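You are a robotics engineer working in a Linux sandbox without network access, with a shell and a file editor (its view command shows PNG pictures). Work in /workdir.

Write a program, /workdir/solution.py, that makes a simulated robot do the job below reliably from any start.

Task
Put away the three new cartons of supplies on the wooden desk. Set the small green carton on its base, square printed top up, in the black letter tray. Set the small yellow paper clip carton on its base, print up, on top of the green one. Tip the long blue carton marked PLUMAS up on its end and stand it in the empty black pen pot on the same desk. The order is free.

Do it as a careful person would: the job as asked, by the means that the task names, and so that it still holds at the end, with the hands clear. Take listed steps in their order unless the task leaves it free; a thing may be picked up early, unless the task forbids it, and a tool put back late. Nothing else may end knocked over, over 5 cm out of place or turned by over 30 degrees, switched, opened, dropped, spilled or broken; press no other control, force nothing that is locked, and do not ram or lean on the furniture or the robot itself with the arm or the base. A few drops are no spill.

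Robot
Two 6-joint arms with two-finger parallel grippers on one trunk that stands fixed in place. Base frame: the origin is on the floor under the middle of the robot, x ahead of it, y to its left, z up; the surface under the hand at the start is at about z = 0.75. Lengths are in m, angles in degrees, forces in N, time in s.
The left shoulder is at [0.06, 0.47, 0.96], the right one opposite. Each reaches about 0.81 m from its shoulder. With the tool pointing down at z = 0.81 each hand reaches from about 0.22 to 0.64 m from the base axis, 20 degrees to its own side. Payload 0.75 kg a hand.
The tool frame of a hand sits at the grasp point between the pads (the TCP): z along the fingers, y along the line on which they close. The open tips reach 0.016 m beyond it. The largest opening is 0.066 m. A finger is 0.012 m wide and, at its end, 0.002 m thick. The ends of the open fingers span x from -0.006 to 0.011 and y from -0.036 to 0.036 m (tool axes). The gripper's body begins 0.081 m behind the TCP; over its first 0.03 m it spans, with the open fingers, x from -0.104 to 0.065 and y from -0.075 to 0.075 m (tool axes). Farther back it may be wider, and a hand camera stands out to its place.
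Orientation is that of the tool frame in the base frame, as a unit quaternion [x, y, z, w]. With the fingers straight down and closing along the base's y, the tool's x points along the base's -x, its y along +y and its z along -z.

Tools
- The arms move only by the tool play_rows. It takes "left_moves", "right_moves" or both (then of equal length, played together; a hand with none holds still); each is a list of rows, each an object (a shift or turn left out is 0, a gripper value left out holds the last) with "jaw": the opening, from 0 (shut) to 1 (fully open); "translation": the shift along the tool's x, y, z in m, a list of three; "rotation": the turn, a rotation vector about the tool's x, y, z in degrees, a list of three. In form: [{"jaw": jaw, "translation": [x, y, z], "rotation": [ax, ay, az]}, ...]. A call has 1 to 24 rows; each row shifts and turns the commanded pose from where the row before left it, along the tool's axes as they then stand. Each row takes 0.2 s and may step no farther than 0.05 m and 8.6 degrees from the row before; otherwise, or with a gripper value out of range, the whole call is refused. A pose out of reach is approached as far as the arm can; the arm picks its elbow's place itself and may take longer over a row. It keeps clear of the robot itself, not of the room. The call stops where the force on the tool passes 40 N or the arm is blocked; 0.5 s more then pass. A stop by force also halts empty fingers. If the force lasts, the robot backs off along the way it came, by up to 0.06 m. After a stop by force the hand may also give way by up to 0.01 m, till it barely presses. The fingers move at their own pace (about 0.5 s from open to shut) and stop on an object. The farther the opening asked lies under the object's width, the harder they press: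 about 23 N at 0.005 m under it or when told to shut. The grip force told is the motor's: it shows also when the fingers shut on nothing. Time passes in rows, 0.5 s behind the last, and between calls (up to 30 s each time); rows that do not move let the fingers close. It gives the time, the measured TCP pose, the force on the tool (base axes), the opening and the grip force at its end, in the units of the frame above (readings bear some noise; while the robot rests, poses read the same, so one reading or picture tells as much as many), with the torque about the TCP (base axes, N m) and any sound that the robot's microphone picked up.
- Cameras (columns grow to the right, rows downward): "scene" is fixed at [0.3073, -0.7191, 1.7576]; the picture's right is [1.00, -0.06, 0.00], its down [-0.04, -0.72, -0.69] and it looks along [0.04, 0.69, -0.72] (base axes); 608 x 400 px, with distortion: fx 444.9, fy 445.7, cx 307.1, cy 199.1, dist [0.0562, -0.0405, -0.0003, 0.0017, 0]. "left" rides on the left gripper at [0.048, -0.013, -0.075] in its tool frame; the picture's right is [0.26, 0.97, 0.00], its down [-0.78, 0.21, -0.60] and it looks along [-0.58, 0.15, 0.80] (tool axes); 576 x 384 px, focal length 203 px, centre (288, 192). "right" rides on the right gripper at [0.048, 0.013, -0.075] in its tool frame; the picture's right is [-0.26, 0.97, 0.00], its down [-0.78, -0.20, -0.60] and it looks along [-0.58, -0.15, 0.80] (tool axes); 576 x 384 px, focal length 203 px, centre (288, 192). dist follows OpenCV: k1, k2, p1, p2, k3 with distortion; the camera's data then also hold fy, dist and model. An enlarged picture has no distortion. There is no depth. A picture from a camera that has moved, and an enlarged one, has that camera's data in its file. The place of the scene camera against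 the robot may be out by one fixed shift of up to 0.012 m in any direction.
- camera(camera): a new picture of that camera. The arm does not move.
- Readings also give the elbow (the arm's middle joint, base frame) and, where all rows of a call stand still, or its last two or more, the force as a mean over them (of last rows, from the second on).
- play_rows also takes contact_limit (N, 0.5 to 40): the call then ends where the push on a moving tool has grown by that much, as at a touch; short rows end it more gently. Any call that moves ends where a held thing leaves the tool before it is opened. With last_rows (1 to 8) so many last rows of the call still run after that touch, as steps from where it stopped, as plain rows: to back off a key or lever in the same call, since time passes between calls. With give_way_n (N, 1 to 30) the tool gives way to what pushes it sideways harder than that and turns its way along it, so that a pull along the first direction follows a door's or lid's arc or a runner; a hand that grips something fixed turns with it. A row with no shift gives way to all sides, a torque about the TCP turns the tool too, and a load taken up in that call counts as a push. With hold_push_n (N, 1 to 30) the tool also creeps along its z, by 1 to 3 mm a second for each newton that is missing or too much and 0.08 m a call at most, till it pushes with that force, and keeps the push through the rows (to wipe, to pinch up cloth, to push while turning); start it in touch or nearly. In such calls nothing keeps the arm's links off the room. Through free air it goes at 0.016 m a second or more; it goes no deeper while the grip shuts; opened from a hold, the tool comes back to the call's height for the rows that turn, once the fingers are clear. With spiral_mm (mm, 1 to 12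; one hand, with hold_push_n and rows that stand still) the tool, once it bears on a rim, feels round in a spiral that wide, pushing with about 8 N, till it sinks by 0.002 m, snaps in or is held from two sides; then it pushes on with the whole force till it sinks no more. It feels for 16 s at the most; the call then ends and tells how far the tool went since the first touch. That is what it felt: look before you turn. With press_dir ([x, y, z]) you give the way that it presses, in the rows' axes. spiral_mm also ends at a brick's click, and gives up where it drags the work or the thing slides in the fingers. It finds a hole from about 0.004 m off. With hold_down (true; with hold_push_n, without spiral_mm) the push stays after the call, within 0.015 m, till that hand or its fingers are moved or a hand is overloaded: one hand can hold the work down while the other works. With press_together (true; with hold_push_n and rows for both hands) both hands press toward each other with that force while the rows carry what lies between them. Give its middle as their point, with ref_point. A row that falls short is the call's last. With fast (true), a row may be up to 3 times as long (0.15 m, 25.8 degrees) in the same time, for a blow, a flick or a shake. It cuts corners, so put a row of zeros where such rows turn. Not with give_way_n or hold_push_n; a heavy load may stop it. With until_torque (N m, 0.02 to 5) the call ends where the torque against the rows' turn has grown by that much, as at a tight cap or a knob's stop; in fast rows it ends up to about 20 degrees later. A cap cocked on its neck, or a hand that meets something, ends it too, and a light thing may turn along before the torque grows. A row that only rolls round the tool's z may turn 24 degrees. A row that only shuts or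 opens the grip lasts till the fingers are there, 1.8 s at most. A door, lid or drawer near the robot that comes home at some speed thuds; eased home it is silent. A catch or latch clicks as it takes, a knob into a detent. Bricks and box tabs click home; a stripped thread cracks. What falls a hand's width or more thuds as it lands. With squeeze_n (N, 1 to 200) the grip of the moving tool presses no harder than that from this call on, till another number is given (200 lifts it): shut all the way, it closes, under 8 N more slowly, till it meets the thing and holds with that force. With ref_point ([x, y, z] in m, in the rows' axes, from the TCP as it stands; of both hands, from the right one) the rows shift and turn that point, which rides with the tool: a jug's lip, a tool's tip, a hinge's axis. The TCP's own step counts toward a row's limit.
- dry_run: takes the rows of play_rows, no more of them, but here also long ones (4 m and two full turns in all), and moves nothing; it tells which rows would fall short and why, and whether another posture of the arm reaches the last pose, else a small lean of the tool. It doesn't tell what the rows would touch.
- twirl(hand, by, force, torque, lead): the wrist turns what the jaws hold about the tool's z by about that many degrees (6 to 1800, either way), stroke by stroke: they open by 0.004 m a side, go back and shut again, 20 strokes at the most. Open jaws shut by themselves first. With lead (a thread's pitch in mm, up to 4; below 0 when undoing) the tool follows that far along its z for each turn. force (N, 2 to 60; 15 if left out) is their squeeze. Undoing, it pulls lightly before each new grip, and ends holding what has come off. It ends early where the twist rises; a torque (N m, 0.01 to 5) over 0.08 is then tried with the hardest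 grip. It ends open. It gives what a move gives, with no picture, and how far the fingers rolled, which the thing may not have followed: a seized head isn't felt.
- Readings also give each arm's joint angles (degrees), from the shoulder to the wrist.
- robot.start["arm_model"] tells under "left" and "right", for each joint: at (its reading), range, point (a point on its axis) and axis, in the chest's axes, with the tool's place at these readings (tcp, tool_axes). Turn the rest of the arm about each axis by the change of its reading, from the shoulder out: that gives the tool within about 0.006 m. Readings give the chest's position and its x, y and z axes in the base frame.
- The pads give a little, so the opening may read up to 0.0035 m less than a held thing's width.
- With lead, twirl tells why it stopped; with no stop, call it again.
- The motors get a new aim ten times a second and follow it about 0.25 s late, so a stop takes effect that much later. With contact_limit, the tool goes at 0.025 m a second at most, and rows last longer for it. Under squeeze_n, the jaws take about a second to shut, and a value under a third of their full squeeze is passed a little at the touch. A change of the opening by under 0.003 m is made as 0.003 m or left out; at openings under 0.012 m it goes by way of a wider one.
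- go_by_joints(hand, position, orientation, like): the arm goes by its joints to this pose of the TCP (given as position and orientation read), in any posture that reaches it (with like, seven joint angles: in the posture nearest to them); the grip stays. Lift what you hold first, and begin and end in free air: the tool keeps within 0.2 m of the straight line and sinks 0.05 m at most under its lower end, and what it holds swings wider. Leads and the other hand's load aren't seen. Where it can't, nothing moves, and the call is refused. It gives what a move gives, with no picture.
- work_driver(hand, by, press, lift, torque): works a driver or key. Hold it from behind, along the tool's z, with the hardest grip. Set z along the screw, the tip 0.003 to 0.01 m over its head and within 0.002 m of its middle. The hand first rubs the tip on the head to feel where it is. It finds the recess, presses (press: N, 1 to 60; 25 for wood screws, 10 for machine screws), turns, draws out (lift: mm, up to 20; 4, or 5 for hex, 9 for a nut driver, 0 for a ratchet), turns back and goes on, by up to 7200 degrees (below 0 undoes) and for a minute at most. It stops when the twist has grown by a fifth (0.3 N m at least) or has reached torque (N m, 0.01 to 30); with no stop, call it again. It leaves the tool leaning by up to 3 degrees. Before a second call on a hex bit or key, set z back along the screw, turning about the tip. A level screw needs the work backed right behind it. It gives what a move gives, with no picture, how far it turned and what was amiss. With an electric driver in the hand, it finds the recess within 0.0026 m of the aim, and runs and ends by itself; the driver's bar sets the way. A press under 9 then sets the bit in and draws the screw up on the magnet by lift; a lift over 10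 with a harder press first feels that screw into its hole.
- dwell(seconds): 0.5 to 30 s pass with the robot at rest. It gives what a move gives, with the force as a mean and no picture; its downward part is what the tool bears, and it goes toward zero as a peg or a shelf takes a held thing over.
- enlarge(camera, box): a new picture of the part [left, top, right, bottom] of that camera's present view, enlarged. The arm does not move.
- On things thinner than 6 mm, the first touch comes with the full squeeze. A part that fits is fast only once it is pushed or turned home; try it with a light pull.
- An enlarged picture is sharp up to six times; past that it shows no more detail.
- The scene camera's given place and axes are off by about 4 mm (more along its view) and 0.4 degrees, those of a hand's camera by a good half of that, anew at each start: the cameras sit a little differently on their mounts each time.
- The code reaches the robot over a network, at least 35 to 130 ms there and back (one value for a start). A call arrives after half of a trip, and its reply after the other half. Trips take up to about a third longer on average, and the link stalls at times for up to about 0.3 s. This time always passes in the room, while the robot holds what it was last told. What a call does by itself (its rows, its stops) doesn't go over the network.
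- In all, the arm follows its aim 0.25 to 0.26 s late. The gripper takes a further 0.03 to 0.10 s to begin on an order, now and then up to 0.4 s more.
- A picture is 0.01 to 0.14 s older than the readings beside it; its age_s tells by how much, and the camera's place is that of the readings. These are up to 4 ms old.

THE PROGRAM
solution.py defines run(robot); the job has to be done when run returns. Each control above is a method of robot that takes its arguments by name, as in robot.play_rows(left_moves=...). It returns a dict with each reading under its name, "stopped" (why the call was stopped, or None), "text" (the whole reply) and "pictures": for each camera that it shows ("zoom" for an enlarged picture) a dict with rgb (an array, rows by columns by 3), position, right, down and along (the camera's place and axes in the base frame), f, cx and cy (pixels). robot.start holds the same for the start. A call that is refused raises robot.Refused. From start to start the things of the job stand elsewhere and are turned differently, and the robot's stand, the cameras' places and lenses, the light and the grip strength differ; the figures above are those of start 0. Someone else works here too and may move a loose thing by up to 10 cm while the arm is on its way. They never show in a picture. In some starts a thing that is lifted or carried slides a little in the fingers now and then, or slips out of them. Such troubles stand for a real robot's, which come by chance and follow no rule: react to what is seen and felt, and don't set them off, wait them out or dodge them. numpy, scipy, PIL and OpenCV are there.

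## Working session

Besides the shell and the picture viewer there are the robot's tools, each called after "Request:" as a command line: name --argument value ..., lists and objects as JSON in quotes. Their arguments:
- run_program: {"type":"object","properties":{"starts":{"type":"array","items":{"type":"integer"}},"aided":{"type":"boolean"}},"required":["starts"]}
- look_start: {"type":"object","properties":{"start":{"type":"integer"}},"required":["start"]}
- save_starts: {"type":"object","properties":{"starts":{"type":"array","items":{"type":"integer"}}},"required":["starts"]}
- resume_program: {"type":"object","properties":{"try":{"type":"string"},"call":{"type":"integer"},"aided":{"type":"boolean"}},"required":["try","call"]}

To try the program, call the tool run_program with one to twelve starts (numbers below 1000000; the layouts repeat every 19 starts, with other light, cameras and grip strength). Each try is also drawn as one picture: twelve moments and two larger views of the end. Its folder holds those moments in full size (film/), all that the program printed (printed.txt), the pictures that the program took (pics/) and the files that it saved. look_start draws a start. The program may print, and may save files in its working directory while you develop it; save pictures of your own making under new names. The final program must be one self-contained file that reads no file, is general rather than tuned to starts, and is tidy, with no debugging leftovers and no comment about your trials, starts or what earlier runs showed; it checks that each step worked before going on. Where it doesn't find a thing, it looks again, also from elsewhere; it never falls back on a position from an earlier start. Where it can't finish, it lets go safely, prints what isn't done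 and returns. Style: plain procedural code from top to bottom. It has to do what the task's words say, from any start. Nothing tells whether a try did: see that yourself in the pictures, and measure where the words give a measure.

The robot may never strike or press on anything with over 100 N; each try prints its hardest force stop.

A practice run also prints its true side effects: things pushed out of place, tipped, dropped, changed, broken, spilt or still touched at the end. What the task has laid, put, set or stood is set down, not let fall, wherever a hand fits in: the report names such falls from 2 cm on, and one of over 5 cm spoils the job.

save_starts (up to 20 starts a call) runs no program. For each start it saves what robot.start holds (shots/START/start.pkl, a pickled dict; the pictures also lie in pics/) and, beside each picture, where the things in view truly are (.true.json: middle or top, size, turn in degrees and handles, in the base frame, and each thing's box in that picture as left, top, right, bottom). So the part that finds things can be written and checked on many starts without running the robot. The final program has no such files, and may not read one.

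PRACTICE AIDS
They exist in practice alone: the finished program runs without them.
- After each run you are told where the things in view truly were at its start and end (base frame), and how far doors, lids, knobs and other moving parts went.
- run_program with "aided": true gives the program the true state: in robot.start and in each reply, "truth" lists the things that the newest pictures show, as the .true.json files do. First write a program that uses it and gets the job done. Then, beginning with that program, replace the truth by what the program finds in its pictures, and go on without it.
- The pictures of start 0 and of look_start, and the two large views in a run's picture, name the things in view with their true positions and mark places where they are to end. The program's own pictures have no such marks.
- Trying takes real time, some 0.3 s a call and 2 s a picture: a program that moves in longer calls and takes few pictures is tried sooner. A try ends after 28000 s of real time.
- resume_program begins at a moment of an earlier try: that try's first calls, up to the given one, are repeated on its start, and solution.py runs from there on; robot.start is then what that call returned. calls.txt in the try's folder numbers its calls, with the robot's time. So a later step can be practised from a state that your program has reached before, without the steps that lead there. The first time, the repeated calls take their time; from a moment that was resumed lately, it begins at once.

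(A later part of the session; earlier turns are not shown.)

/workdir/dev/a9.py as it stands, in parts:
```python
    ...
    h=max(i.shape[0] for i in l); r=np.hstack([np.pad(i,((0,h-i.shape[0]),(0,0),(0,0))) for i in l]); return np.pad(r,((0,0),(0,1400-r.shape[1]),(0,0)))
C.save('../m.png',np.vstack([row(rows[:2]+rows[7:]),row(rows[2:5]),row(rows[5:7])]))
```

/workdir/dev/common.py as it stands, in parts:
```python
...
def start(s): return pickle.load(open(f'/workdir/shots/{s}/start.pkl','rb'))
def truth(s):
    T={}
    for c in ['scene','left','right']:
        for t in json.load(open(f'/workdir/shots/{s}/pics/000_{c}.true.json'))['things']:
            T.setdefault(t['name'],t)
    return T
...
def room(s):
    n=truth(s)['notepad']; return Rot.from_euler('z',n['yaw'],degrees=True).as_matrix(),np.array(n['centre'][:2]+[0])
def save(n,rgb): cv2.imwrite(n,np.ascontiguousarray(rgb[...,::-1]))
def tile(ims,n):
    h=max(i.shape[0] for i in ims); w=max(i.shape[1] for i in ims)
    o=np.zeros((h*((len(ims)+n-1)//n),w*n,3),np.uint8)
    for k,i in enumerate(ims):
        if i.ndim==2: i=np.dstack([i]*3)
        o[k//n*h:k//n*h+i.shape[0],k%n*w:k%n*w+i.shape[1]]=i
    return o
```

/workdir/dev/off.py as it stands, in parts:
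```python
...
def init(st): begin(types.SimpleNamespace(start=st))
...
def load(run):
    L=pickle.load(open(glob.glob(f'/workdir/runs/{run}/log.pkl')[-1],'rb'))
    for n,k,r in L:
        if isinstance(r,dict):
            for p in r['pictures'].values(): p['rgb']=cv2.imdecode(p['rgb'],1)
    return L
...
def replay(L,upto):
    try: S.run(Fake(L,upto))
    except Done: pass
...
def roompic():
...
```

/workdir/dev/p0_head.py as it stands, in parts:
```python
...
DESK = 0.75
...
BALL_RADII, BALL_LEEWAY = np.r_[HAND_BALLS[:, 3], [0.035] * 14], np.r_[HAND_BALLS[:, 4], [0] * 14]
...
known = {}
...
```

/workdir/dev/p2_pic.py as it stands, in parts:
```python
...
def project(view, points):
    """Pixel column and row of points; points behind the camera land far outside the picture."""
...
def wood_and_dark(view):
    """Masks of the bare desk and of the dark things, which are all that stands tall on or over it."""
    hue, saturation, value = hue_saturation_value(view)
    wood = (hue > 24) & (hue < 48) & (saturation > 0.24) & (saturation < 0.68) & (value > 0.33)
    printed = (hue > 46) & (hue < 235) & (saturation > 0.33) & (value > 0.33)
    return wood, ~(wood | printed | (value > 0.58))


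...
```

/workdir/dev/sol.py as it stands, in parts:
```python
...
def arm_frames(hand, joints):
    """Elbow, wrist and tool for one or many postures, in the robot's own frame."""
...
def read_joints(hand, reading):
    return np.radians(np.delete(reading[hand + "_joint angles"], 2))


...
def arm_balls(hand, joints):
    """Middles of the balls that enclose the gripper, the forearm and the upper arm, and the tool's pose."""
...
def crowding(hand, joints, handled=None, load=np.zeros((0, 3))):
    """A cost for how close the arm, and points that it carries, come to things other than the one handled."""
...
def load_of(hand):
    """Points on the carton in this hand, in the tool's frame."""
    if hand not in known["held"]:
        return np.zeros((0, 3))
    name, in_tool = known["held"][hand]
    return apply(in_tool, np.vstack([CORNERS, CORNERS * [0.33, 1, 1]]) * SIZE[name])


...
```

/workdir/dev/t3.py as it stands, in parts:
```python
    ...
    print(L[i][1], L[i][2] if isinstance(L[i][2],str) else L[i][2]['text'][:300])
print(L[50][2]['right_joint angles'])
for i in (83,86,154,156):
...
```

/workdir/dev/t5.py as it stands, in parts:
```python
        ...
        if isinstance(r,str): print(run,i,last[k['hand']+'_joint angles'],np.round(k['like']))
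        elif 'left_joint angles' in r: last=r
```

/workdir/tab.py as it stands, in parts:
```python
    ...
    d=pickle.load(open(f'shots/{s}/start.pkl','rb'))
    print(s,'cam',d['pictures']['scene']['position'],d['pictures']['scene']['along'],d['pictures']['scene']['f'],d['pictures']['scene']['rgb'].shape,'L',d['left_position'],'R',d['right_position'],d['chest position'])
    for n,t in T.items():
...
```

Request:
run_program --starts '[19,20,22,24,25,26,27,28,29,30]' --aided true

```text
start 19: the program ran to its end; ended at 200 s after 120 calls; force stops 0; side effects: none; picture: runs/010_start19/film.png
truly, at the start (base frame, m): eyelet box middle [0.231, -0.086, 0.77], turned 67.0 degrees; letter tray middle [0.649, -0.272, 0.782], turned -13.0 degrees; paper clip box middle [0.356, -0.248, 0.763], turned -1.0 degrees; pen box middle [0.379, 0.376, 0.762], turned 9.0 degrees; pen pot middle [0.652, 0.409, 0.799], turned 12.0 degrees; notepad middle [0.34, 0.132, 0.754], turned -13.0 degrees; desk phone zero key middle [0.55, 0.094, 0.788], slid to -0.0 (shut 0.0, open 0.002); desk phone nine key middle [0.565, 0.07, 0.794], slid to -0.0 (shut 0.0, open 0.002); handset middle [0.607, 0.182, 0.816], turned -103.0 degrees
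truly, at the end (base frame, m): eyelet box middle [0.629, -0.304, 0.774], turned -44.0 degrees; letter tray middle [0.649, -0.272, 0.783], turned -13.0 degrees; paper clip box middle [0.629, -0.305, 0.807], turned -133.0 degrees; pen box middle [0.653, 0.415, 0.831], turned 53.0 degrees; pen pot middle [0.652, 0.409, 0.799], turned 12.0 degrees; computer mouse middle [0.338, 0.483, 0.769], turned -101.0 degrees; print computer middle [0.52, 0.768, 0.931], turned -93.0 degrees
truly, parts that move: desk phone zero key slides from 0 (shut) to 2 (open) mm: -0 at the start, -0 to -0 on the way, -0 at the end; desk phone nine key slides from 0 (shut) to 2 (open) mm: -0 at the start, -0 to -0 on the way, -0 at the end; print computer print key slides from 0 (shut) to 3 (open) mm: -0 at the start, -0 to -0 on the way, -0 at the end

start 20: the program ran to its end; ended at 258 s after 159 calls; force stops 0; side effects: none; picture: runs/010_start20/film.png
truly, at the start (base frame, m): eyelet box middle [0.302, -0.283, 0.77], turned -70.0 degrees; letter tray middle [0.698, -0.33, 0.782], turned 89.0 degrees; paper clip box middle [0.251, -0.515, 0.763], turned 148.0 degrees; pen box middle [0.591, 0.169, 0.762], turned 73.0 degrees; pen pot middle [0.752, 0.212, 0.799], turned -179.0 degrees; notepad middle [0.365, -0.052, 0.754], turned -13.0 degrees; computer mouse middle [0.363, 0.299, 0.769], turned -101.0 degrees; desk phone zero key middle [0.576, -0.089, 0.788], slid to -0.0 (shut 0.0, open 0.002); handset middle [0.633, -0.001, 0.816], turned -103.0 degrees; desk phone nine key middle [0.59, -0.113, 0.794], slid to -0.0 (shut 0.0, open 0.002)
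truly, at the end (base frame, m): eyelet box middle [0.625, -0.328, 0.774], turned -137.0 degrees; letter tray middle [0.698, -0.33, 0.783], turned 89.0 degrees; paper clip box middle [0.628, -0.329, 0.807], turned 44.0 degrees; pen box middle [0.759, 0.21, 0.831], turned -123.0 degrees; pen pot middle [0.752, 0.212, 0.799], turned -179.0 degrees; computer mouse middle [0.363, 0.299, 0.769], turned -101.0 degrees
truly, parts that move: desk phone zero key slides from 0 (shut) to 2 (open) mm: -0 at the start, -0 to -0 on the way, -0 at the end; desk phone nine key slides from 0 (shut) to 2 (open) mm: -0 at the start, -0 to -0 on the way, -0 at the end; print computer print key slides from 0 (shut) to 3 (open) mm: -0 at the start, -0 to -0 on the way, -0 at the end
Trouble: the blue carton cannot be made out in the fingers.
Trouble: the blue carton keeps sliding in the fingers.

start 22: the program ran to its end; ended at 304 s after 162 calls; force stops 0; side effects: none; picture: runs/010_start22/film.png
truly, at the start (base frame, m): eyelet box middle [0.274, -0.182, 0.77], turned 13.0 degrees; letter tray middle [0.57, -0.353, 0.782], turned 106.0 degrees; paper clip box middle [0.282, -0.398, 0.763], turned 155.0 degrees; pen box middle [0.557, 0.402, 0.762], turned 9.0 degrees; pen pot middle [0.711, 0.408, 0.799], turned 166.0 degrees; notepad middle [0.342, 0.086, 0.754], turned -14.0 degrees; desk phone zero key middle [0.553, 0.046, 0.788], slid to -0.0 (shut 0.0, open 0.002); desk phone nine key middle [0.566, 0.022, 0.794], slid to -0.0 (shut 0.0, open 0.002); handset middle [0.61, 0.133, 0.816], turned -103.0 degrees; desk phone middle [0.602, 0.07, 0.793], turned -104.0 degrees; computer mouse middle [0.344, 0.436, 0.769], turned -102.0 degrees
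truly, at the end (base frame, m): eyelet box middle [0.566, -0.354, 0.774], turned 1.0 degrees; letter tray middle [0.57, -0.353, 0.783], turned 106.0 degrees; paper clip box middle [0.569, -0.354, 0.807], turned -89.0 degrees; pen box middle [0.709, 0.411, 0.831], turned -12.0 degrees; pen pot middle [0.711, 0.408, 0.799], turned 166.0 degrees; computer mouse middle [0.344, 0.436, 0.769], turned -102.0 degrees; print computer middle [0.531, 0.743, 0.931], turned -94.0 degrees
truly, parts that move: desk phone zero key slides from 0 (shut) to 2 (open) mm: -0 at the start, -0 to -0 on the way, -0 at the end; desk phone nine key slides from 0 (shut) to 2 (open) mm: -0 at the start, -0 to -0 on the way, -0 at the end; print computer print key slides from 0 (shut) to 3 (open) mm: -0 at the start, -0 to -0 on the way, -0 at the end
Trouble: the yellow carton is not where it was.

start 24: the program ran to its end; ended at 195 s after 118 calls; force stops 0; side effects: none; picture: runs/010_start24/film.png
truly, at the start (base frame, m): eyelet box middle [0.33, -0.126, 0.77], turned -95.0 degrees; letter tray middle [0.67, -0.274, 0.782], turned 64.0 degrees; paper clip box middle [0.4, -0.366, 0.763], turned -57.0 degrees; pen box middle [0.551, 0.415, 0.762], turned -11.0 degrees; pen pot middle [0.697, 0.353, 0.799], turned -176.0 degrees; notepad middle [0.335, 0.154, 0.754], turned -5.0 degrees; desk phone zero key middle [0.549, 0.146, 0.788], slid to -0.0 (shut 0.0, open 0.002); desk phone nine key middle [0.566, 0.125, 0.794], slid to -0.0 (shut 0.0, open 0.002); handset middle [0.592, 0.242, 0.816], turned -95.0 degrees
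truly, at the end (base frame, m): eyelet box middle [0.634, -0.278, 0.774], turned 5.0 degrees; letter tray middle [0.67, -0.274, 0.783], turned 64.0 degrees; paper clip box middle [0.636, -0.278, 0.807], turned 5.0 degrees; pen box middle [0.698, 0.352, 0.831], turned 33.0 degrees; pen pot middle [0.697, 0.353, 0.799], turned -176.0 degrees; computer mouse middle [0.283, 0.501, 0.769], turned -93.0 degrees
truly, parts that move: desk phone zero key slides from 0 (shut) to 2 (open) mm: -0 at the start, -0 to -0 on the way, -0 at the end; desk phone nine key slides from 0 (shut) to 2 (open) mm: -0 at the start, -0 to -0 on the way, -0 at the end; print computer print key slides from 0 (shut) to 3 (open) mm: -0 at the start, -0 to -0 on the way, -0 at the end

start 25: the program ran to its end; ended at 217 s after 134 calls; force stops 0; side effects: none; picture: runs/010_start25/film.png
truly, at the start (base frame, m): eyelet box middle [0.26, -0.245, 0.77], turned 136.0 degrees; letter tray middle [0.685, -0.287, 0.782], turned 137.0 degrees; paper clip box middle [0.352, -0.286, 0.763], turned 82.0 degrees; pen box middle [0.562, 0.331, 0.762], turned 156.0 degrees; pen pot middle [0.738, 0.349, 0.799], turned 134.0 degrees; notepad middle [0.339, 0.144, 0.754], turned -10.0 degrees; desk phone zero key middle [0.551, 0.116, 0.788], slid to -0.0 (shut 0.0, open 0.002); desk phone nine key middle [0.566, 0.093, 0.794], slid to -0.0 (shut 0.0, open 0.002); handset middle [0.603, 0.207, 0.816], turned -100.0 degrees
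truly, at the end (base frame, m): eyelet box middle [0.728, -0.331, 0.774], turned -86.0 degrees; letter tray middle [0.683, -0.289, 0.783], turned 137.0 degrees; paper clip box middle [0.732, -0.331, 0.807], turned -176.0 degrees; pen box middle [0.74, 0.349, 0.831], turned 152.0 degrees; pen pot middle [0.738, 0.349, 0.799], turned 134.0 degrees; computer mouse middle [0.32, 0.494, 0.769], turned -98.0 degrees
truly, parts that move: desk phone zero key slides from 0 (shut) to 2 (open) mm: -0 at the start, -0 to -0 on the way, -0 at the end; desk phone nine key slides from 0 (shut) to 2 (open) mm: -0 at the start, -0 to -0 on the way, -0 at the end

start 26: the program ran to its end; ended at 203 s after 122 calls; force stops 0; side effects: none; picture: runs/010_start26/film.png
truly, at the start (base frame, m): eyelet box middle [0.337, -0.124, 0.77], turned -157.0 degrees; letter tray middle [0.656, -0.307, 0.782], turned -121.0 degrees; paper clip box middle [0.36, -0.215, 0.763], turned 72.0 degrees; pen box middle [0.39, 0.39, 0.762], turned 159.0 degrees; pen pot middle [0.769, 0.37, 0.799], turned 9.0 degrees; notepad middle [0.35, 0.149, 0.754], turned -6.0 degrees; desk phone zero key middle [0.564, 0.136, 0.788], slid to -0.0 (shut 0.0, open 0.002); desk phone nine key middle [0.581, 0.115, 0.794], slid to -0.0 (shut 0.0, open 0.002); handset middle [0.61, 0.231, 0.816], turned -96.0 degrees
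truly, at the end (base frame, m): eyelet box middle [0.704, -0.328, 0.774], turned -91.0 degrees; letter tray middle [0.656, -0.307, 0.783], turned -121.0 degrees; paper clip box middle [0.705, -0.329, 0.807], turned 179.0 degrees; pen box middle [0.771, 0.367, 0.831], turned -168.0 degrees; pen pot middle [0.769, 0.37, 0.799], turned 9.0 degrees; computer mouse middle [0.306, 0.497, 0.769], turned -94.0 degrees
truly, parts that move: desk phone zero key slides from 0 (shut) to 2 (open) mm: -0 at the start, -0 to -0 on the way, -0 at the end; desk phone nine key slides from 0 (shut) to 2 (open) mm: -0 at the start, -0 to -0 on the way, -0 at the end

start 27: the program ran to its end; ended at 2162 s after 550 calls; force stops 3, the hardest at 61 N; side effects: pens on the floor; mouse was pushed out of place; picture: runs/010_start27/film.png
truly, at the start (base frame, m): eyelet box middle [0.457, 0.053, 0.77], turned 58.0 degrees; letter tray middle [0.678, 0.267, 0.782], turned -143.0 degrees; paper clip box middle [0.353, -0.071, 0.763], turned 169.0 degrees; pen box middle [0.176, 0.718, 0.762], turned 13.0 degrees; pen pot middle [0.336, 0.833, 0.799], turned -165.0 degrees; notepad middle [0.185, 0.356, 0.754], turned 29.0 degrees; handset middle [0.351, 0.571, 0.816], turned -61.0 degrees; desk phone zero key middle [0.368, 0.468, 0.788], slid to -0.0 (shut 0.0, open 0.002); desk phone nine key middle [0.394, 0.46, 0.794], slid to -0.0 (shut 0.0, open 0.002); desk phone middle [0.388, 0.519, 0.793], turned -61.0 degrees; computer mouse middle [-0.05, 0.614, 0.769], turned -57.0 degrees
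truly, at the end (base frame, m): eyelet box middle [0.646, 0.325, 0.774], turned 142.0 degrees; letter tray middle [0.678, 0.267, 0.783], turned -143.0 degrees; paper clip box middle [0.652, 0.326, 0.807], turned 143.0 degrees; pen box middle [0.484, 0.379, 0.027], turned -143.0 degrees; pen pot middle [0.336, 0.833, 0.799], turned -165.0 degrees; handset middle [0.351, 0.571, 0.816], turned -61.0 degrees; desk phone zero key middle [0.368, 0.468, 0.788], slid to -0.0 (shut 0.0, open 0.002); desk phone nine key middle [0.394, 0.46, 0.794], slid to -0.0 (shut 0.0, open 0.002); desk phone middle [0.388, 0.519, 0.793], turned -61.0 degrees; notepad middle [0.185, 0.356, 0.754], turned 29.0 degrees
truly, parts that move: desk phone zero key slides from 0 (shut) to 2 (open) mm: -0 at the start, -0 to -0 on the way, -0 at the end; desk phone nine key slides from 0 (shut) to 2 (open) mm: -0 at the start, -0 to -0 on the way, -0 at the end; top desk pedestal drawer slides from 0 (shut) to 405 (open) mm: 0 at the start, 0 to 0 on the way, 0 at the end; middle desk pedestal drawer slides from 0 (shut) to 405 (open) mm: 0 at the start, 0 to 0 on the way, 0 at the end
Trouble: it found no way there; nothing moved.
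Trouble: the left arm was stopped: stopped in row 11 (left hand): the force on the tool passed its limit at 61 N (the readings are from after the stop); the commanded pose is now the measured one.
Trouble: the left arm was stopped: stopped in row 8 (left hand): the force on the tool passed its limit at 40 N (the readings are from after the stop); the commanded pose is now the measured one.
Trouble: the left arm was stopped: stopped in row 8 (left hand): the force on the tool passed its limit at 42 N (the readings are from after the stop); the commanded pose is now the measured one.
Trouble: the blue carton is not where it was.
Trouble: not found by any camera: blue.
Trouble: not found by any camera: blue.
Trouble: not found by any camera: blue.
Trouble: not found by any camera: blue.
Trouble: not found by any camera: blue.
Trouble: not found by any camera: blue.
Trouble: not found by any camera: blue.
Trouble: not found by any camera: blue.
Trouble: not found by any camera: blue.
Trouble: not found by any camera: blue.
Not done: the blue carton is not put away.

start 28: the program ran to its end; ended at 250 s after 135 calls; force stops 0; side effects: none; picture: runs/010_start28/film.png
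truly, at the start (base frame, m): eyelet box middle [0.318, -0.256, 0.77], turned 31.0 degrees; letter tray middle [0.618, -0.28, 0.782], turned -109.0 degrees; paper clip box middle [0.235, -0.363, 0.763], turned -54.0 degrees; pen box middle [0.593, 0.299, 0.762], turned -65.0 degrees; pen pot middle [0.803, 0.371, 0.799], turned -16.0 degrees; notepad middle [0.34, 0.09, 0.754], turned -10.0 degrees; desk phone zero key middle [0.552, 0.064, 0.788], slid to -0.0 (shut 0.0, open 0.002); desk phone nine key middle [0.568, 0.041, 0.794], slid to -0.0 (shut 0.0, open 0.002); handset middle [0.604, 0.155, 0.816], turned -99.0 degrees
truly, at the end (base frame, m): eyelet box middle [0.628, -0.276, 0.774], turned 85.0 degrees; letter tray middle [0.618, -0.28, 0.783], turned -109.0 degrees; paper clip box middle [0.632, -0.275, 0.807], turned 175.0 degrees; pen box middle [0.8, 0.369, 0.831], turned 170.0 degrees; pen pot middle [0.803, 0.371, 0.799], turned -16.0 degrees; computer mouse middle [0.318, 0.44, 0.769], turned -98.0 degrees
truly, parts that move: desk phone zero key slides from 0 (shut) to 2 (open) mm: -0 at the start, -0 to -0 on the way, -0 at the end; desk phone nine key slides from 0 (shut) to 2 (open) mm: -0 at the start, -0 to -0 on the way, -0 at the end

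start 29: the program ran to its end; ended at 311 s after 182 calls; force stops 0; side effects: none; picture: runs/010_start29/film.png
truly, at the start (base frame, m): eyelet box middle [0.247, -0.293, 0.77], turned 53.0 degrees; letter tray middle [0.647, -0.466, 0.782], turned -75.0 degrees; paper clip box middle [0.353, -0.433, 0.763], turned 108.0 degrees; pen box middle [0.586, 0.285, 0.762], turned 113.0 degrees; pen pot middle [0.758, 0.243, 0.799], turned 105.0 degrees; notepad middle [0.412, 0.005, 0.754], turned -14.0 degrees; desk phone zero key middle [0.622, -0.039, 0.788], slid to -0.0 (shut 0.0, open 0.002); desk phone nine key middle [0.635, -0.063, 0.794], slid to -0.0 (shut 0.0, open 0.002)
truly, at the end (base frame, m): eyelet box middle [0.614, -0.452, 0.774], turned 135.0 degrees; letter tray middle [0.647, -0.466, 0.783], turned -75.0 degrees; paper clip box middle [0.618, -0.452, 0.807], turned 136.0 degrees; pen box middle [0.763, 0.245, 0.831], turned -76.0 degrees; pen pot middle [0.758, 0.243, 0.799], turned 105.0 degrees; print computer middle [0.515, 0.719, 0.931], turned -94.0 degrees; computer mouse middle [0.419, 0.355, 0.769], turned -102.0 degrees
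truly, parts that move: desk phone zero key slides from 0 (shut) to 2 (open) mm: -0 at the start, -0 to -0 on the way, -0 at the end; desk phone nine key slides from 0 (shut) to 2 (open) mm: -0 at the start, -0 to -0 on the way, -0 at the end; print computer print key slides from 0 (shut) to 3 (open) mm: -0 at the start, -0 to -0 on the way, -0 at the end
Trouble: the right arm was stopped: stopped in row 8 (right hand): the held thing left the tool; the commanded pose is now the measured one.
Trouble: the right arm was stopped: stopped in row 10 (right hand): the held thing left the tool; the commanded pose is now the measured one.

start 30: the program ran to its end; ended at 216 s after 139 calls; force stops 0; side effects: none; picture: runs/010_start30/film.png
truly, at the start (base frame, m): eyelet box middle [0.382, -0.238, 0.77], turned 78.0 degrees; letter tray middle [0.678, -0.341, 0.782], turned 66.0 degrees; paper clip box middle [0.355, -0.45, 0.763], turned -130.0 degrees; pen box middle [0.456, 0.355, 0.762], turned 104.0 degrees; pen pot middle [0.664, 0.354, 0.799], turned -19.0 degrees; notepad middle [0.355, 0.018, 0.754], turned -7.0 degrees; desk phone zero key middle [0.568, 0.0, 0.788], slid to -0.0 (shut 0.0, open 0.002); desk phone nine key middle [0.585, -0.022, 0.794], slid to -0.0 (shut 0.0, open 0.002); handset middle [0.616, 0.094, 0.816], turned -97.0 degrees
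truly, at the end (base frame, m): eyelet box middle [0.641, -0.347, 0.774], turned -39.0 degrees; letter tray middle [0.678, -0.341, 0.783], turned 66.0 degrees; paper clip box middle [0.641, -0.344, 0.807], turned -38.0 degrees; pen box middle [0.664, 0.353, 0.831], turned 116.0 degrees; pen pot middle [0.664, 0.354, 0.799], turned -19.0 degrees; computer mouse middle [0.319, 0.366, 0.769], turned -95.0 degrees; print computer middle [0.467, 0.779, 0.931], turned -87.0 degrees
truly, parts that move: desk phone zero key slides from 0 (shut) to 2 (open) mm: -0 at the start, -0 to -0 on the way, -0 at the end; desk phone nine key slides from 0 (shut) to 2 (open) mm: -0 at the start, -0 to -0 on the way, -0 at the end; print computer print key slides from 0 (shut) to 3 (open) mm: -0 at the start, -0 to -0 on the way, -0 at the end
Trouble: the right arm was stopped: stopped in row 8 (right hand): the held thing left the tool; the commanded pose is now the measured one.
```

```bash
cd /workdir/dev && grep -n "put_away yellow" ../runs/010_start27/trace.txt; awk '/put_away yellow/{f=1} f' ../runs/010_start27/trace.txt | head -64 | cut -c1-170 | sed 's/\.0,/,/g; s/\.0\]/]/g; s/, /,/g'; head -22 ../runs/010_start27/trace.txt | grep -E "spot|tray"
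```

```text
71:[78 131s] put_away yellow None (4.3s)
[78 131s] put_away yellow None (4.3s)
[80 137s] travel left [-2,-39,112,3,85,-6] miss [-0.5,0.2,-0.1,0.3,-0.4,-0.4] at [0.28,0.45,1.14] 
[81 139s] travel left [-2,-39,112,3,85,-6] miss [-0.3,-0.4,0.3,-0.4,-0.1,0.2] at [0.28,0.45,1.14] 
[82 140s] travel right [12,-38,109,-3,87,6] miss [-0.2,-0.4,-0.9,0.1,-0.3,-1] at [0.28,-0.45,1.15] 
[85 140s] map_room  (1.5s)
[86 140s] spot scene blue [0.178,0.727,0.762] err [2,9,0] yaw 0.2 lk 0.98 
[87 140s] spot scene pot [0.342,0.843,0.75] err [6,10,-49] yaw 165.0 lk 0.23 
[87 140s] map_room  (1.5s)
[87 140s] plan_move blue cost 4.0 left z [-0.41,0,-0.91] x [0.91,0,-0.41] 
[89 155s] travel left [-49,23,105,-14,72,151] miss [-0,0.1,-0.4,-0,-0.3,-0.3] at [0.25,0.75,0.85] 
[90 155s] sight_carton left blue moved 13.8 lk 0.83 tilt 1.1 z 0.7606 err [-6,-1,-1] yaw -0.0 off [0,-0.5,-0.2,-0.7,2,-1.8] 
[91 157s] glide miss(tool) [1.2,-1.8,-1.8] dz 1.2 ang 0.5 F [4,1,6] 
[92 157s] sight_carton left blue moved 1.0 lk 0.9 tilt 1.2 z 0.7612 err [-6,-1,-1] yaw 0.1 
[93 159s] glide miss(tool) [-0.3,1.4,-0.7] dz 0.7 ang 0.3 F [4,2,6] 
[94 159s] sight_carton left blue moved 0.4 lk 0.85 tilt 1.2 z 0.7613 err [-6,-1,-1] yaw 0.0 
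[95 160s] glide miss(tool) [0.7,-0.2,0.3] dz -0.6 ang 0.3 F [3,2,5] 
[96 160s] sight_carton left blue moved 0.6 lk 0.86 tilt 1.1 z 0.7614 err [-6,-1,-1] yaw -0.1 
[98 162s] sight_load slid 1.9 lk 0.86 w 54.2 F 10.0 pad [42.1,1.2,-2.1] tilt 1.1 err [-6,-1,-1] yaw -0.4 
[99 165s] glide miss(tool) [2.6,-0.5,-0.4] dz -0.7 ang 0.3 F [1,0,-12] 
[100 165s] sight_load slid 0.4 lk 0.89 w 54.0 F 10.2 pad [42,1.2,-2.2] tilt 1.1 err [-8,-1,-1] yaw 0.0 
[102 169s] STOP play_rows stopped in row 11 (left hand): the force on the tool passed its limit at 61 N (the readings are from after the stop); the commanded pose is now 
[102 172s] travel TROUBLE the left arm was stopped: stopped in row 11 (left hand): the force on the tool passed its limit at 61 N (the readings are from after the stop); 
[102 172s] sight_destination TROUBLE the left arm was stopped: stopped in row 11 (left hand): the force on the tool passed its limit at 61 N (the readings are from after 
[102 172s] put_away TROUBLE the left arm was stopped: stopped in row 11 (left hand): the force on the tool passed its limit at 61 N (the readings are from after the stop)
[103 173s] glide miss(tool) [7.6,2.6,-4.1] dz 8.9 ang 1.3 F [1,1,-10] 
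[104 173s] STOP play_rows stopped in row 8 (left hand): the force on the tool passed its limit at 40 N (the readings are from after the stop); the commanded pose is now t
[104 175s] travel TROUBLE the left arm was stopped: stopped in row 8 (left hand): the force on the tool passed its limit at 40 N (the readings are from after the stop); t
[105 177s] glide miss(tool) [2.3,2,-6.1] dz 6.0 ang 1.1 F [2,1,-10] 
[106 177s] STOP play_rows stopped in row 8 (left hand): the force on the tool passed its limit at 42 N (the readings are from after the stop); the commanded pose is now t
[106 179s] travel TROUBLE the left arm was stopped: stopped in row 8 (left hand): the force on the tool passed its limit at 42 N (the readings are from after the stop); t
[107 180s] glide miss(tool) [-2.3,-1.3,0] dz -1.7 ang 0.3 F [-6,-11,-9] 
[108 181s] glide miss(tool) [-2.1,-1.9,-0.5] dz -1.3 ang 0.8 F [5,9,5] 
[109 182s] glide miss(tool) [-0.4,-1.6,-2.9] dz 1.6 ang 0.8 F [0,2,-0] 
[109 182s] lower_till_touch True at -0.4 
[114 196s] travel left [-2,-39,112,3,85,-6] miss [-0.4,0.1,0.2,0.3,0,-0.4] at [0.28,0.45,1.14] 
[114 196s] plan_move blue cost 2.0 left z [-0.85,0.53,0] x [0.53,0.85,0] 
[116 204s] travel left [-19,16,58,-33,104,-145] miss [0.1,0.3,-0.3,0.2,0,0] at [0.43,0.69,1.15] 
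[117 204s] spot left blue -  lk 0.18 
[118 204s] spot scene blue -  lk 0.18 
[118 204s] sight_carton TROUBLE the blue carton is not where it was
[118 204s] put_away TROUBLE the blue carton is not where it was
[120 212s] travel left [-2,-39,112,3,85,-6] miss [0.4,0.6,-0.4,-0.1,0.1,0.1] at [0.28,0.45,1.14] 
[121 214s] travel left [-2,-39,112,3,85,-6] miss [0.3,-0.2,0.3,0.3,-0.3,0.1] at [0.28,0.45,1.14] 
[122 215s] travel right [12,-38,109,-3,87,6] miss [-0.2,-0.4,0.6,0.2,1,-0.6] at [0.27,-0.45,1.14] 
[125 215s] map_room  (1.8s)
[125 215s] spot scene blue -  lk 0.18 
[125 215s] spot left blue -  lk 0.18 
[125 215s] spot right blue -  lk 0.18 
[125 215s] map_room  (1.7s)
[126 222s] travel left [42,-33,106,1,97,-3] miss [-0.3,-0.1,-0.4,-0.5,0.4,-0.2] at [0.22,0.32,1.14] 
[127 225s] travel right [49,-28,101,-1,98,4] miss [0.3,-0.2,-0.1,1,0.7,-0.2] at [0.21,-0.31,1.14] 
[130 225s] map_room  (2.1s)
[130 225s] spot scene blue -  lk 0.18 
[130 225s] spot left blue -  lk 0.18 
[130 225s] spot right blue -  lk 0.18 
[130 225s] map_room  (1.9s)
[131 233s] travel left [-44,-29,104,1,96,-4] miss [0.2,-0.1,-0,0.2,0.2,0] at [0.23,0.61,1.14] 
[132 238s] travel right [-36,-32,103,-1,99,3] miss [0.1,-1.1,0.1,-0.2,0.7,-0.8] at [0.22,-0.61,1.14] 
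[135 238s] map_room  (2.8s)
[135 238s] spot scene blue -  lk 0.18 
[135 238s] spot left blue -  lk 0.18 
[135 238s] spot right blue -  lk 0.18 
[135 238s] map_room  (2.5s)
[136 246s] travel left [-14,-15,93,-0,117,-4] miss [-0.4,-0,0.3,-0,-0.4,-0.1] at [0.28,0.51,1.14] 
[14 30s] search_tray [0.688, 0.238, 0.75] err [10.0, -29.0, -32.0] yaw -1.0 
[14 30s] spot scene green -  lk 0 
[15 30s] spot left green [0.484, 0.039, 0.77] err [27.0, -14.0, 0.0] yaw 2.7 lk 0.95 
```

```bash
cd /workdir/dev && cat > t11.py <<'E'
from off import *
L=load('010_start27'); 
ot=S.swing
def sw(robot,h,a,b):
    if robot.i>=100:
        p=np.linspace(a,b,12); print(robot.i,np.degrees(a).round(),np.degrees(b).round(),crowding(h,p,load=load_of(h)).round(1)); print(arm_frames(h,p)[2][:,:3,3].T)
    return ot(robot,h,a,b)
S.swing=sw
replay(L,102)
for i in (101,102,104,106): print(L[i][2]['left_joint angles'],L[i][2]['left_position'],L[i][2]['left_contact_force'])
ims=roompic()
print(known['poses'])
for v in known['views'][3:12]:
    w,d=wood_and_dark(v); im=v['rgb'].copy(); im[d]=im[d]//2+np.array([0,0,127],np.uint8); im[w]=im[w]//2+np.array([0,127,0],np.uint8); im[v['open']==0,0]=200
    if v['camera']!='right': ims.append(cv2.resize(im,(368,250)))
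ims.append(cv2.resize(L[83][2]['pictures']['scene']['rgb'],(368,250)))
C.save('../m.png',C.tile(ims,4))
E
python3 t11.py | head -30
```

```text
Trouble: it found no way there; nothing moved.
100 [-51.  11. 114. -14.  75. 148.] [-59.  11. 100.  28.  74. 112.] [0. 0. 0. 0. 0. 0. 0. 0. 0. 0. 0. 0.]
[[0.207 0.218 0.229 0.241 0.253 0.265 0.277 0.289 0.301 0.312 0.324 0.335]
 [0.73  0.729 0.729 0.73  0.731 0.732 0.735 0.738 0.741 0.745 0.75  0.755]
 [0.888 0.889 0.892 0.895 0.9   0.905 0.911 0.919 0.927 0.936 0.946 0.957]]
101 [-59.  11. 100.  28.  74. 112.] [-69.  24.  89.  69.  76.  72.] [0. 0. 0. 0. 0. 0. 0. 0. 0. 0. 0. 0.]
[[0.335 0.343 0.351 0.358 0.365 0.372 0.378 0.383 0.388 0.391 0.394 0.396]
 [0.755 0.759 0.764 0.77  0.777 0.785 0.793 0.802 0.811 0.822 0.832 0.844]
 [0.957 0.96  0.963 0.967 0.971 0.975 0.98  0.985 0.991 0.997 1.003 1.009]]
Trouble: the left arm was stopped: stopped in row 11 (left hand): the force on the tool passed its limit at 61 N (the readings are from after the stop); the commanded pose is now the measured one.
[-59.0, 11.3, 0.0, 100.3, 28.5, 72.0, 114.3] [0.3397, 0.7595, 0.9545] [1.2, -0.7, -8.4]
[-67.6, 22.3, 0.0, 92.3, 61.3, 75.6, 80.4] [0.3874, 0.82, 0.9848] [-3.7, -5.5, -3.7]
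[-62.7, 16.1, 0.0, 86.3, 50.6, 78.2, 95.4] [0.3993, 0.7974, 1.0372] [-1.3, 0.1, 4.1]
[-56.6, 13.5, 0.0, 79.8, 42.9, 83.1, 107.5] [0.4164, 0.7658, 1.074] [2.4, 0.2, 6.0]
{'tray': array([[-0.793,  0.609,  0.   ,  0.688],
       [-0.609, -0.793,  0.   ,  0.26 ],
       [ 0.   ,  0.   ,  1.   ,  0.75 ],
       [ 0.   ,  0.   ,  0.   ,  1.   ]]), 'green': array([[-0.787, -0.617, -0.004,  0.65 ],
       [ 0.617, -0.787, -0.002,  0.327],
       [-0.002, -0.004,  1.   ,  0.776],
       [ 0.   ,  0.   ,  0.   ,  1.   ]]), 'yellow': array([[-0.787, -0.617, -0.002,  0.652],
       [ 0.617, -0.787, -0.012,  0.328],
       [ 0.006, -0.011,  1.   ,  0.811],
       [ 0.   ,  0.   ,  0.   ,  1.   ]]), 'pot': array([[1.   , 0.   , 0.   , 0.342],
       [0.   , 1.   , 0.   , 0.843],
       [0.   , 0.   , 1.   , 0.75 ],
       [0.   , 0.   , 0.   , 1.   ]])}
```

View /workdir/m.png

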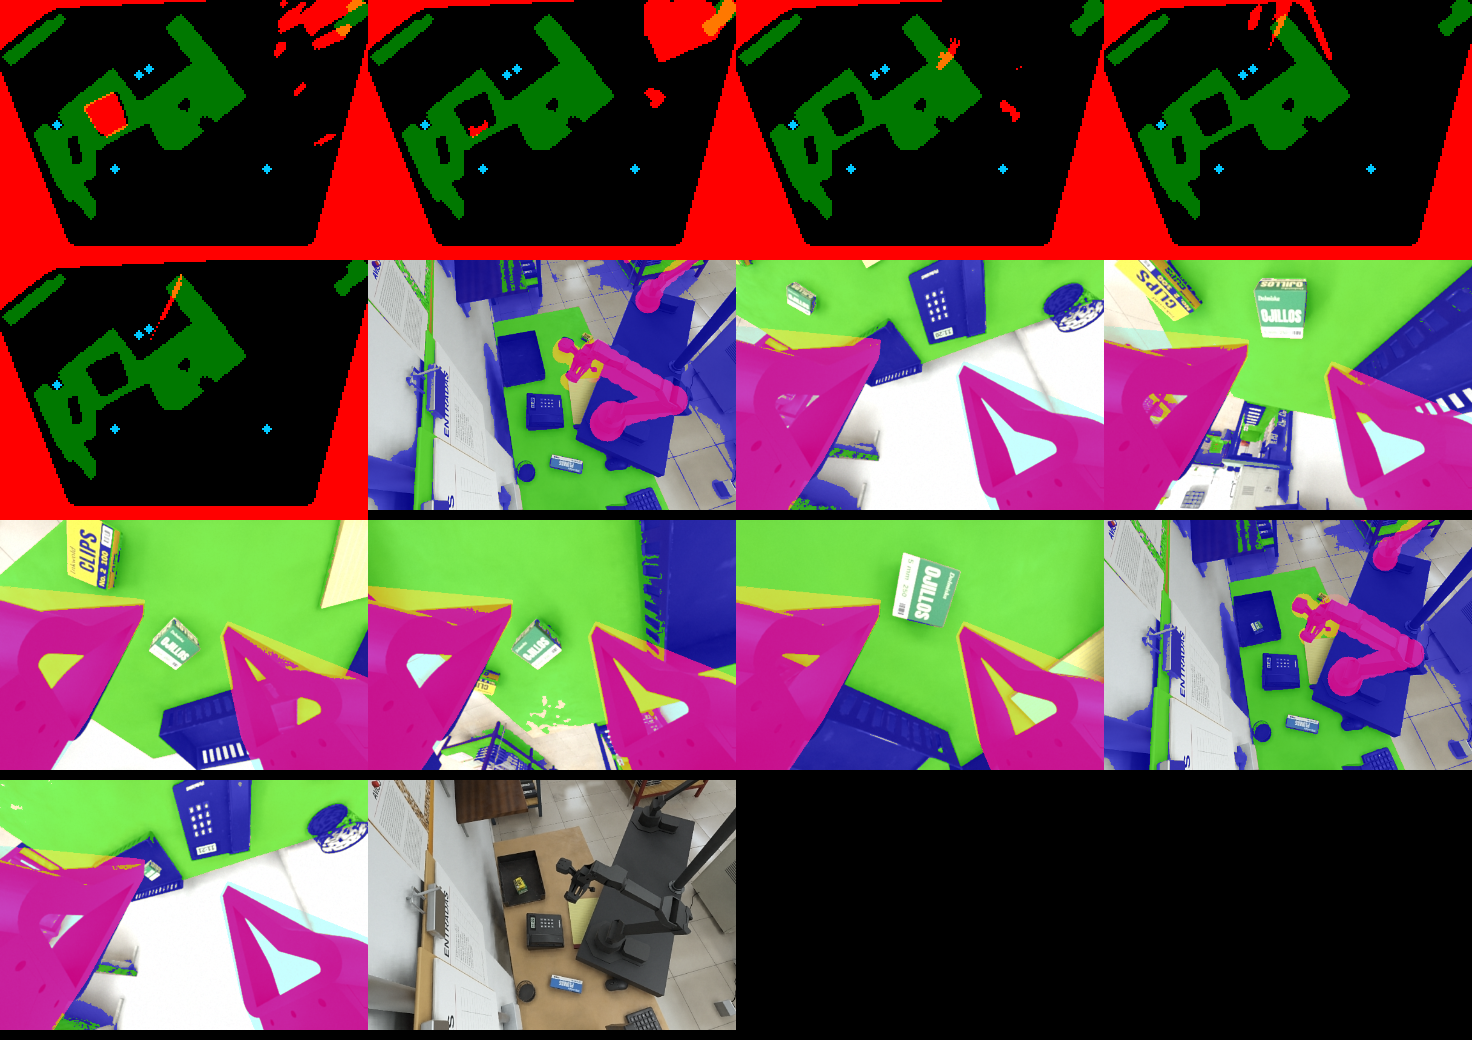

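```bash
cd /workdir/dev && cat > a11.py <<'E'
from off import *
x,y=np.meshgrid(np.arange(.6,-.3,-.002),np.arange(1.5,-1.1,-.002),indexing='ij'); P=np.dstack([x,y,0*x+DESK]); st=[]
for s in range(19):
    R,o=C.room(s); p=C.start(s)['pictures']['scene']; uv=C.project(p,P@R.T+o).astype(np.float32)
    im=cv2.remap(p['rgb'].astype(np.float32),uv,None,cv2.INTER_LINEAR,borderValue=(np.nan,)*3); st.append(im)
    print(s,((np.array([[.06,.47,0],[.06,-.47,0],p['position'],C.truth(s)['pen pot']['centre'],C.truth(s)['letter tray']['centre']])-o)@R)[:,:2].round(2).tolist(),round(p['position'][2],2))
m=np.nan_to_num(np.nanmedian(st,0)).astype(np.uint8).copy()
for k in np.arange(-1,1.5,.2): cv2.putText(m,f'{k:.1f}',(int((1.5-k)/.002)-10,445),0,.4,(255,0,0)); m[:,int((1.5-k)/.002)][::4]=255,0,0
for k in np.arange(-.2,.6,.1): cv2.putText(m,f'{k:.1f}',(0,int((.6-k)/.002)),0,.4,(255,0,0)); m[int((.6-k)/.002)][::4]=255,0,0
C.save('../m.png',m)
L=load('010_start27'); init(L[0][2]); R,o=C.room(8)
for i in (102,104,106):
    b=(arm_balls('left',read_joints('left',L[i][2]))[0]-o)@R; k=np.argmax(b[:,0]+BALL_RADII); print(i,k,b[k],b[k,0]+BALL_RADII[k],(np.array(L[i][2]['left_position'])-o)@R)
for i in (1,2,3,4): print(L[i][0],L[i][1] if L[i][0]!='play_rows' else len(list(L[i][1].values())[0]), L[i][2] if isinstance(L[i][2],str) else (L[i][2]['left_joint angles'],L[i][2]['right_joint angles'],L[i][2]['left_position'],L[i][2]['right_position']))
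E
python3 a11.py 2>/dev/null
```

```text
0 [[-0.35, 0.27], [-0.14, -0.65], [0.16, -0.84], [0.24, 0.34], [0.39, -0.32]] 1.76
1 [[-0.41, 0.44], [-0.2, -0.48], [-0.25, -0.81], [0.32, 0.34], [0.39, -0.2]] 1.5
2 [[-0.38, 0.24], [-0.23, -0.69], [-0.04, -1.11], [0.29, 0.35], [0.37, -0.42]] 1.52
3 [[-0.37, 0.3], [-0.14, -0.61], [-0.01, -1.09], [0.28, 0.4], [0.33, -0.37]] 1.99
4 [[-0.45, 0.29], [-0.27, -0.63], [0.25, 0.57], [0.22, 0.26], [0.36, -0.37]] 1.8
5 [[-0.3, 0.29], [-0.22, -0.65], [0.2, -1.01], [0.34, 0.23], [0.37, -0.4]] 1.61
6 [[-0.33, 0.27], [-0.17, -0.65], [-0.54, 0.41], [0.36, 0.27], [0.42, -0.36]] 1.59
7 [[-0.32, 0.29], [-0.22, -0.65], [-0.03, -1.0], [0.39, 0.26], [0.35, -0.42]] 2.12
8 [[-0.05, 0.16], [-0.51, -0.66], [0.0, 0.63], [0.36, 0.34], [0.39, -0.32]] 1.81
9 [[-0.34, 0.33], [-0.18, -0.6], [0.17, 0.7], [0.41, 0.36], [0.34, -0.32]] 1.65
10 [[-0.45, 0.37], [-0.23, -0.55], [-0.3, 0.42], [0.28, 0.31], [0.34, -0.4]] 1.88
11 [[-0.35, 0.41], [-0.23, -0.52], [0.13, 0.8], [0.27, 0.37], [0.36, -0.32]] 2.12
12 [[-0.01, 0.18], [-0.63, -0.53], [-0.13, 0.78], [0.24, 0.39], [0.37, -0.41]] 1.75
13 [[-0.47, 0.33], [-0.29, -0.6], [-0.2, 0.71], [0.27, 0.24], [0.29, -0.33]] 1.61
14 [[-0.39, 0.4], [-0.28, -0.53], [0.02, -1.3], [0.31, 0.27], [0.38, -0.39]] 1.76
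15 [[-0.39, 0.35], [-0.18, -0.56], [-0.62, 0.56], [0.29, 0.4], [0.38, -0.42]] 2.08
16 [[-0.36, 0.29], [-0.12, -0.62], [0.35, 0.78], [0.36, 0.3], [0.41, -0.33]] 1.66
17 [[-0.04, 0.17], [-0.64, -0.55], [-0.54, 0.51], [0.37, 0.35], [0.43, -0.38]] 1.9
18 [[-0.36, 0.26], [-0.2, -0.67], [-0.39, 0.47], [0.37, 0.38], [0.4, -0.34]] 1.8
102 0 [0.43  0.313 0.987] 0.4348990983034146 [0.402 0.308 0.985]
104 0 [0.428 0.287 1.038] 0.4334396389394096 [0.401 0.282 1.037]
106 3 [0.421 0.288 1.116] 0.4363068510176247 [0.401 0.246 1.074]
play_rows 17 ([17.5, -64.6, 0.0, 105.9, 2.9, 75.4, 11.9], [-0.7, -51.6, 0.0, 157.6, 0.3, 63.0, -0.8], [0.1823, 0.4213, 1.2782], [0.1886, -0.4704, 0.9144])
play_rows 17 ([36.9, -77.9, 0.0, 55.0, 3.7, 86.6, 24.5], [-0.7, -51.6, 0.0, 157.6, 0.3, 63.0, -0.8], [-0.1227, 0.5914, 1.4459], [0.1886, -0.4704, 0.9144])
play_rows 14 ([38.7, -56.3, 0.0, 80.2, 2.6, 91.4, 9.9], [-0.7, -51.6, 0.0, 157.6, 0.3, 63.0, -0.8], [0.1212, 0.4095, 1.3653], [0.1886, -0.4704, 0.9144])
play_rows 14 ([41.9, -33.9, 0.0, 105.8, 0.7, 95.8, -3.4], [-0.7, -51.6, 0.0, 157.6, 0.3, 63.0, -0.8], [0.2144, 0.3279, 1.1404], [0.1886, -0.4704, 0.9144])
```

View /workdir/m.png

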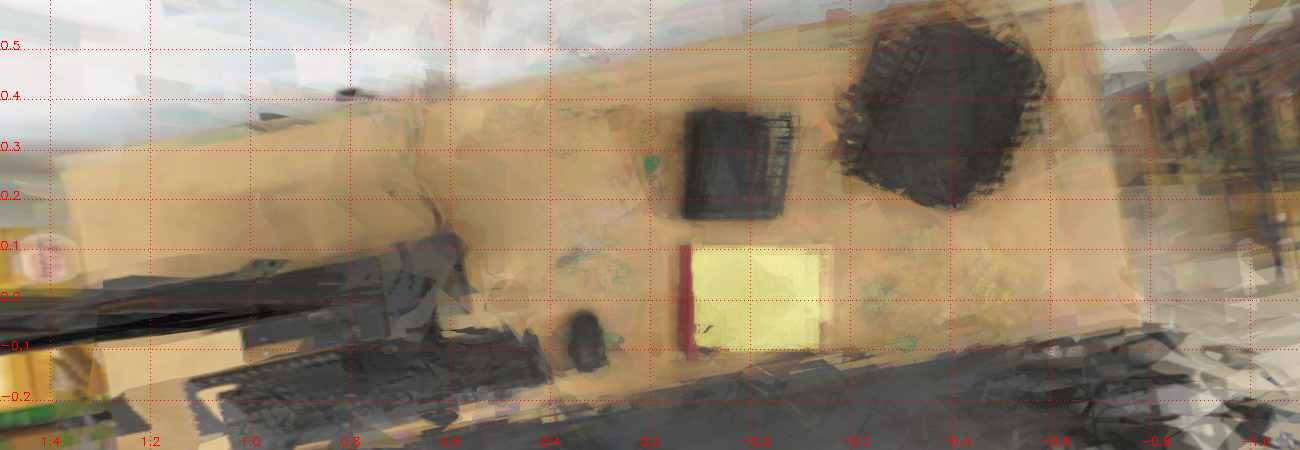

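```bash
cd /workdir/dev && sed -i "s/Rot.from_euler('z',n\['yaw'\],degrees=True)/Rot.from_euler('z',n['yaw']+9,degrees=True)/" common.py && cat > a12.py <<'E'
from off import *
L=load('010_start27'); init(L[0][2]); R,o=C.room(8); last=None
for i,(n,k,r) in enumerate(L):
    if isinstance(r,str): print(i,n,k,r); continue
    for t in r.get('truth') or []:
        if t['name']=='computer mouse' and t['centre']!=last: last=t['centre']; print(i,last)
print(L[0][2]['left_joint angles'],L[0][2]['left_position'])
for i in range(5,9): print(L[i][0], L[i][2] if isinstance(L[i][2],str) else (L[i][2]['left_joint angles'],L[i][2]['right_joint angles']))
for i in (102,104,106):
    b=(arm_balls('left',read_joints('left',L[i][2]))[0]-o)@R; k=np.argmax(b[:,0]+BALL_RADII); print(i,k,b[k],b[k,0]+BALL_RADII[k])
ims=[]
z,y=np.meshgrid(np.arange(1.5,.7,-.0035),np.arange(1.0,-1.1,-.0035),indexing='ij')
for s in (6,15,18,17,10,1):
    R,o=C.room(s); p=C.start(s)['pictures']['scene']; P=np.dstack([0*y+.5,y,z]); uv=C.project(p,P@R.T+o).astype(np.float32)
    m=cv2.remap(p['rgb'],uv,None,cv2.INTER_LINEAR)
    for k in np.arange(-1,1,.2): cv2.putText(m,f'{k:.1f}',(int((1-k)/.0035)-10,225),0,.4,(255,0,0)); m[:,int((1-k)/.0035)][::4]=255,0,0
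    for k in np.arange(.75,1.5,.1): cv2.putText(m,f'{k:.2f}',(0,int((1.5-k)/.0035)),0,.4,(255,0,0)); m[int((1.5-k)/.0035)][::4]=255,0,0
    ims.append(m); print(s,(p['position']-o)@R)
C.save('../m.png',C.tile(ims,2))
E
python3 a12.py 2>/dev/null
```

```text
0 [-0.05, 0.614, 0.769]
8 go_by_joints {'hand': 'right', 'position': [-0.11217390844208042, -0.6064493201750379, 1.4571119215051187], 'orientation': [-0.07982271083856803, 0.5236256274165044, 0.493622903730829, 0.6897687772430695], 'like': [41.03327170778085, -74.76154406688971, 0.0, 50.08818878078981, 2.8966952078154877, 88.60632810048722, 28.266573708365886]} it found no way there; nothing moved
89 [-0.05, 0.615, 0.769]
156 [-0.051, 0.617, 0.769]
199 [-0.051, 0.618, 0.769]
242 [-0.052, 0.623, 0.77]
285 [-0.052, 0.625, 0.77]
328 [-0.053, 0.627, 0.77]
371 [-0.053, 0.629, 0.77]
414 [-0.053, 0.631, 0.77]
457 [-0.05, 0.671, 0.769]
[-0.2, -52.2, 0.0, 158.3, 0.2, 62.9, 0.1] [0.1857, 0.4696, 0.9118]
go_by_joints ([41.6, -33.7, 0.0, 106.4, 1.7, 96.3, -3.5], [-0.7, -51.6, 0.0, 157.6, 0.3, 63.0, -0.8])
play_rows ([41.6, -33.7, 0.0, 106.4, 1.8, 96.3, -3.5], [20.0, -60.5, 0.0, 113.1, -1.5, 73.5, 14.0])
play_rows ([41.6, -33.7, 0.0, 106.4, 1.8, 96.3, -3.5], [20.3, -60.5, 0.0, 113.1, -1.9, 73.6, 14.3])
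go_by_joints it found no way there; nothing moved
102 0 [0.474 0.242 0.987] 0.4785340957885794
104 3 [0.462 0.259 1.078] 0.4774871877292435
106 3 [0.461 0.218 1.116] 0.4761391316134305
6 [-0.472  0.487  1.586]
15 [-0.525  0.647  2.079]
18 [-0.314  0.526  1.799]
17 [-0.455  0.584  1.9  ]
10 [-0.229  0.461  1.878]
1 [-0.377 -0.764  1.504]
```

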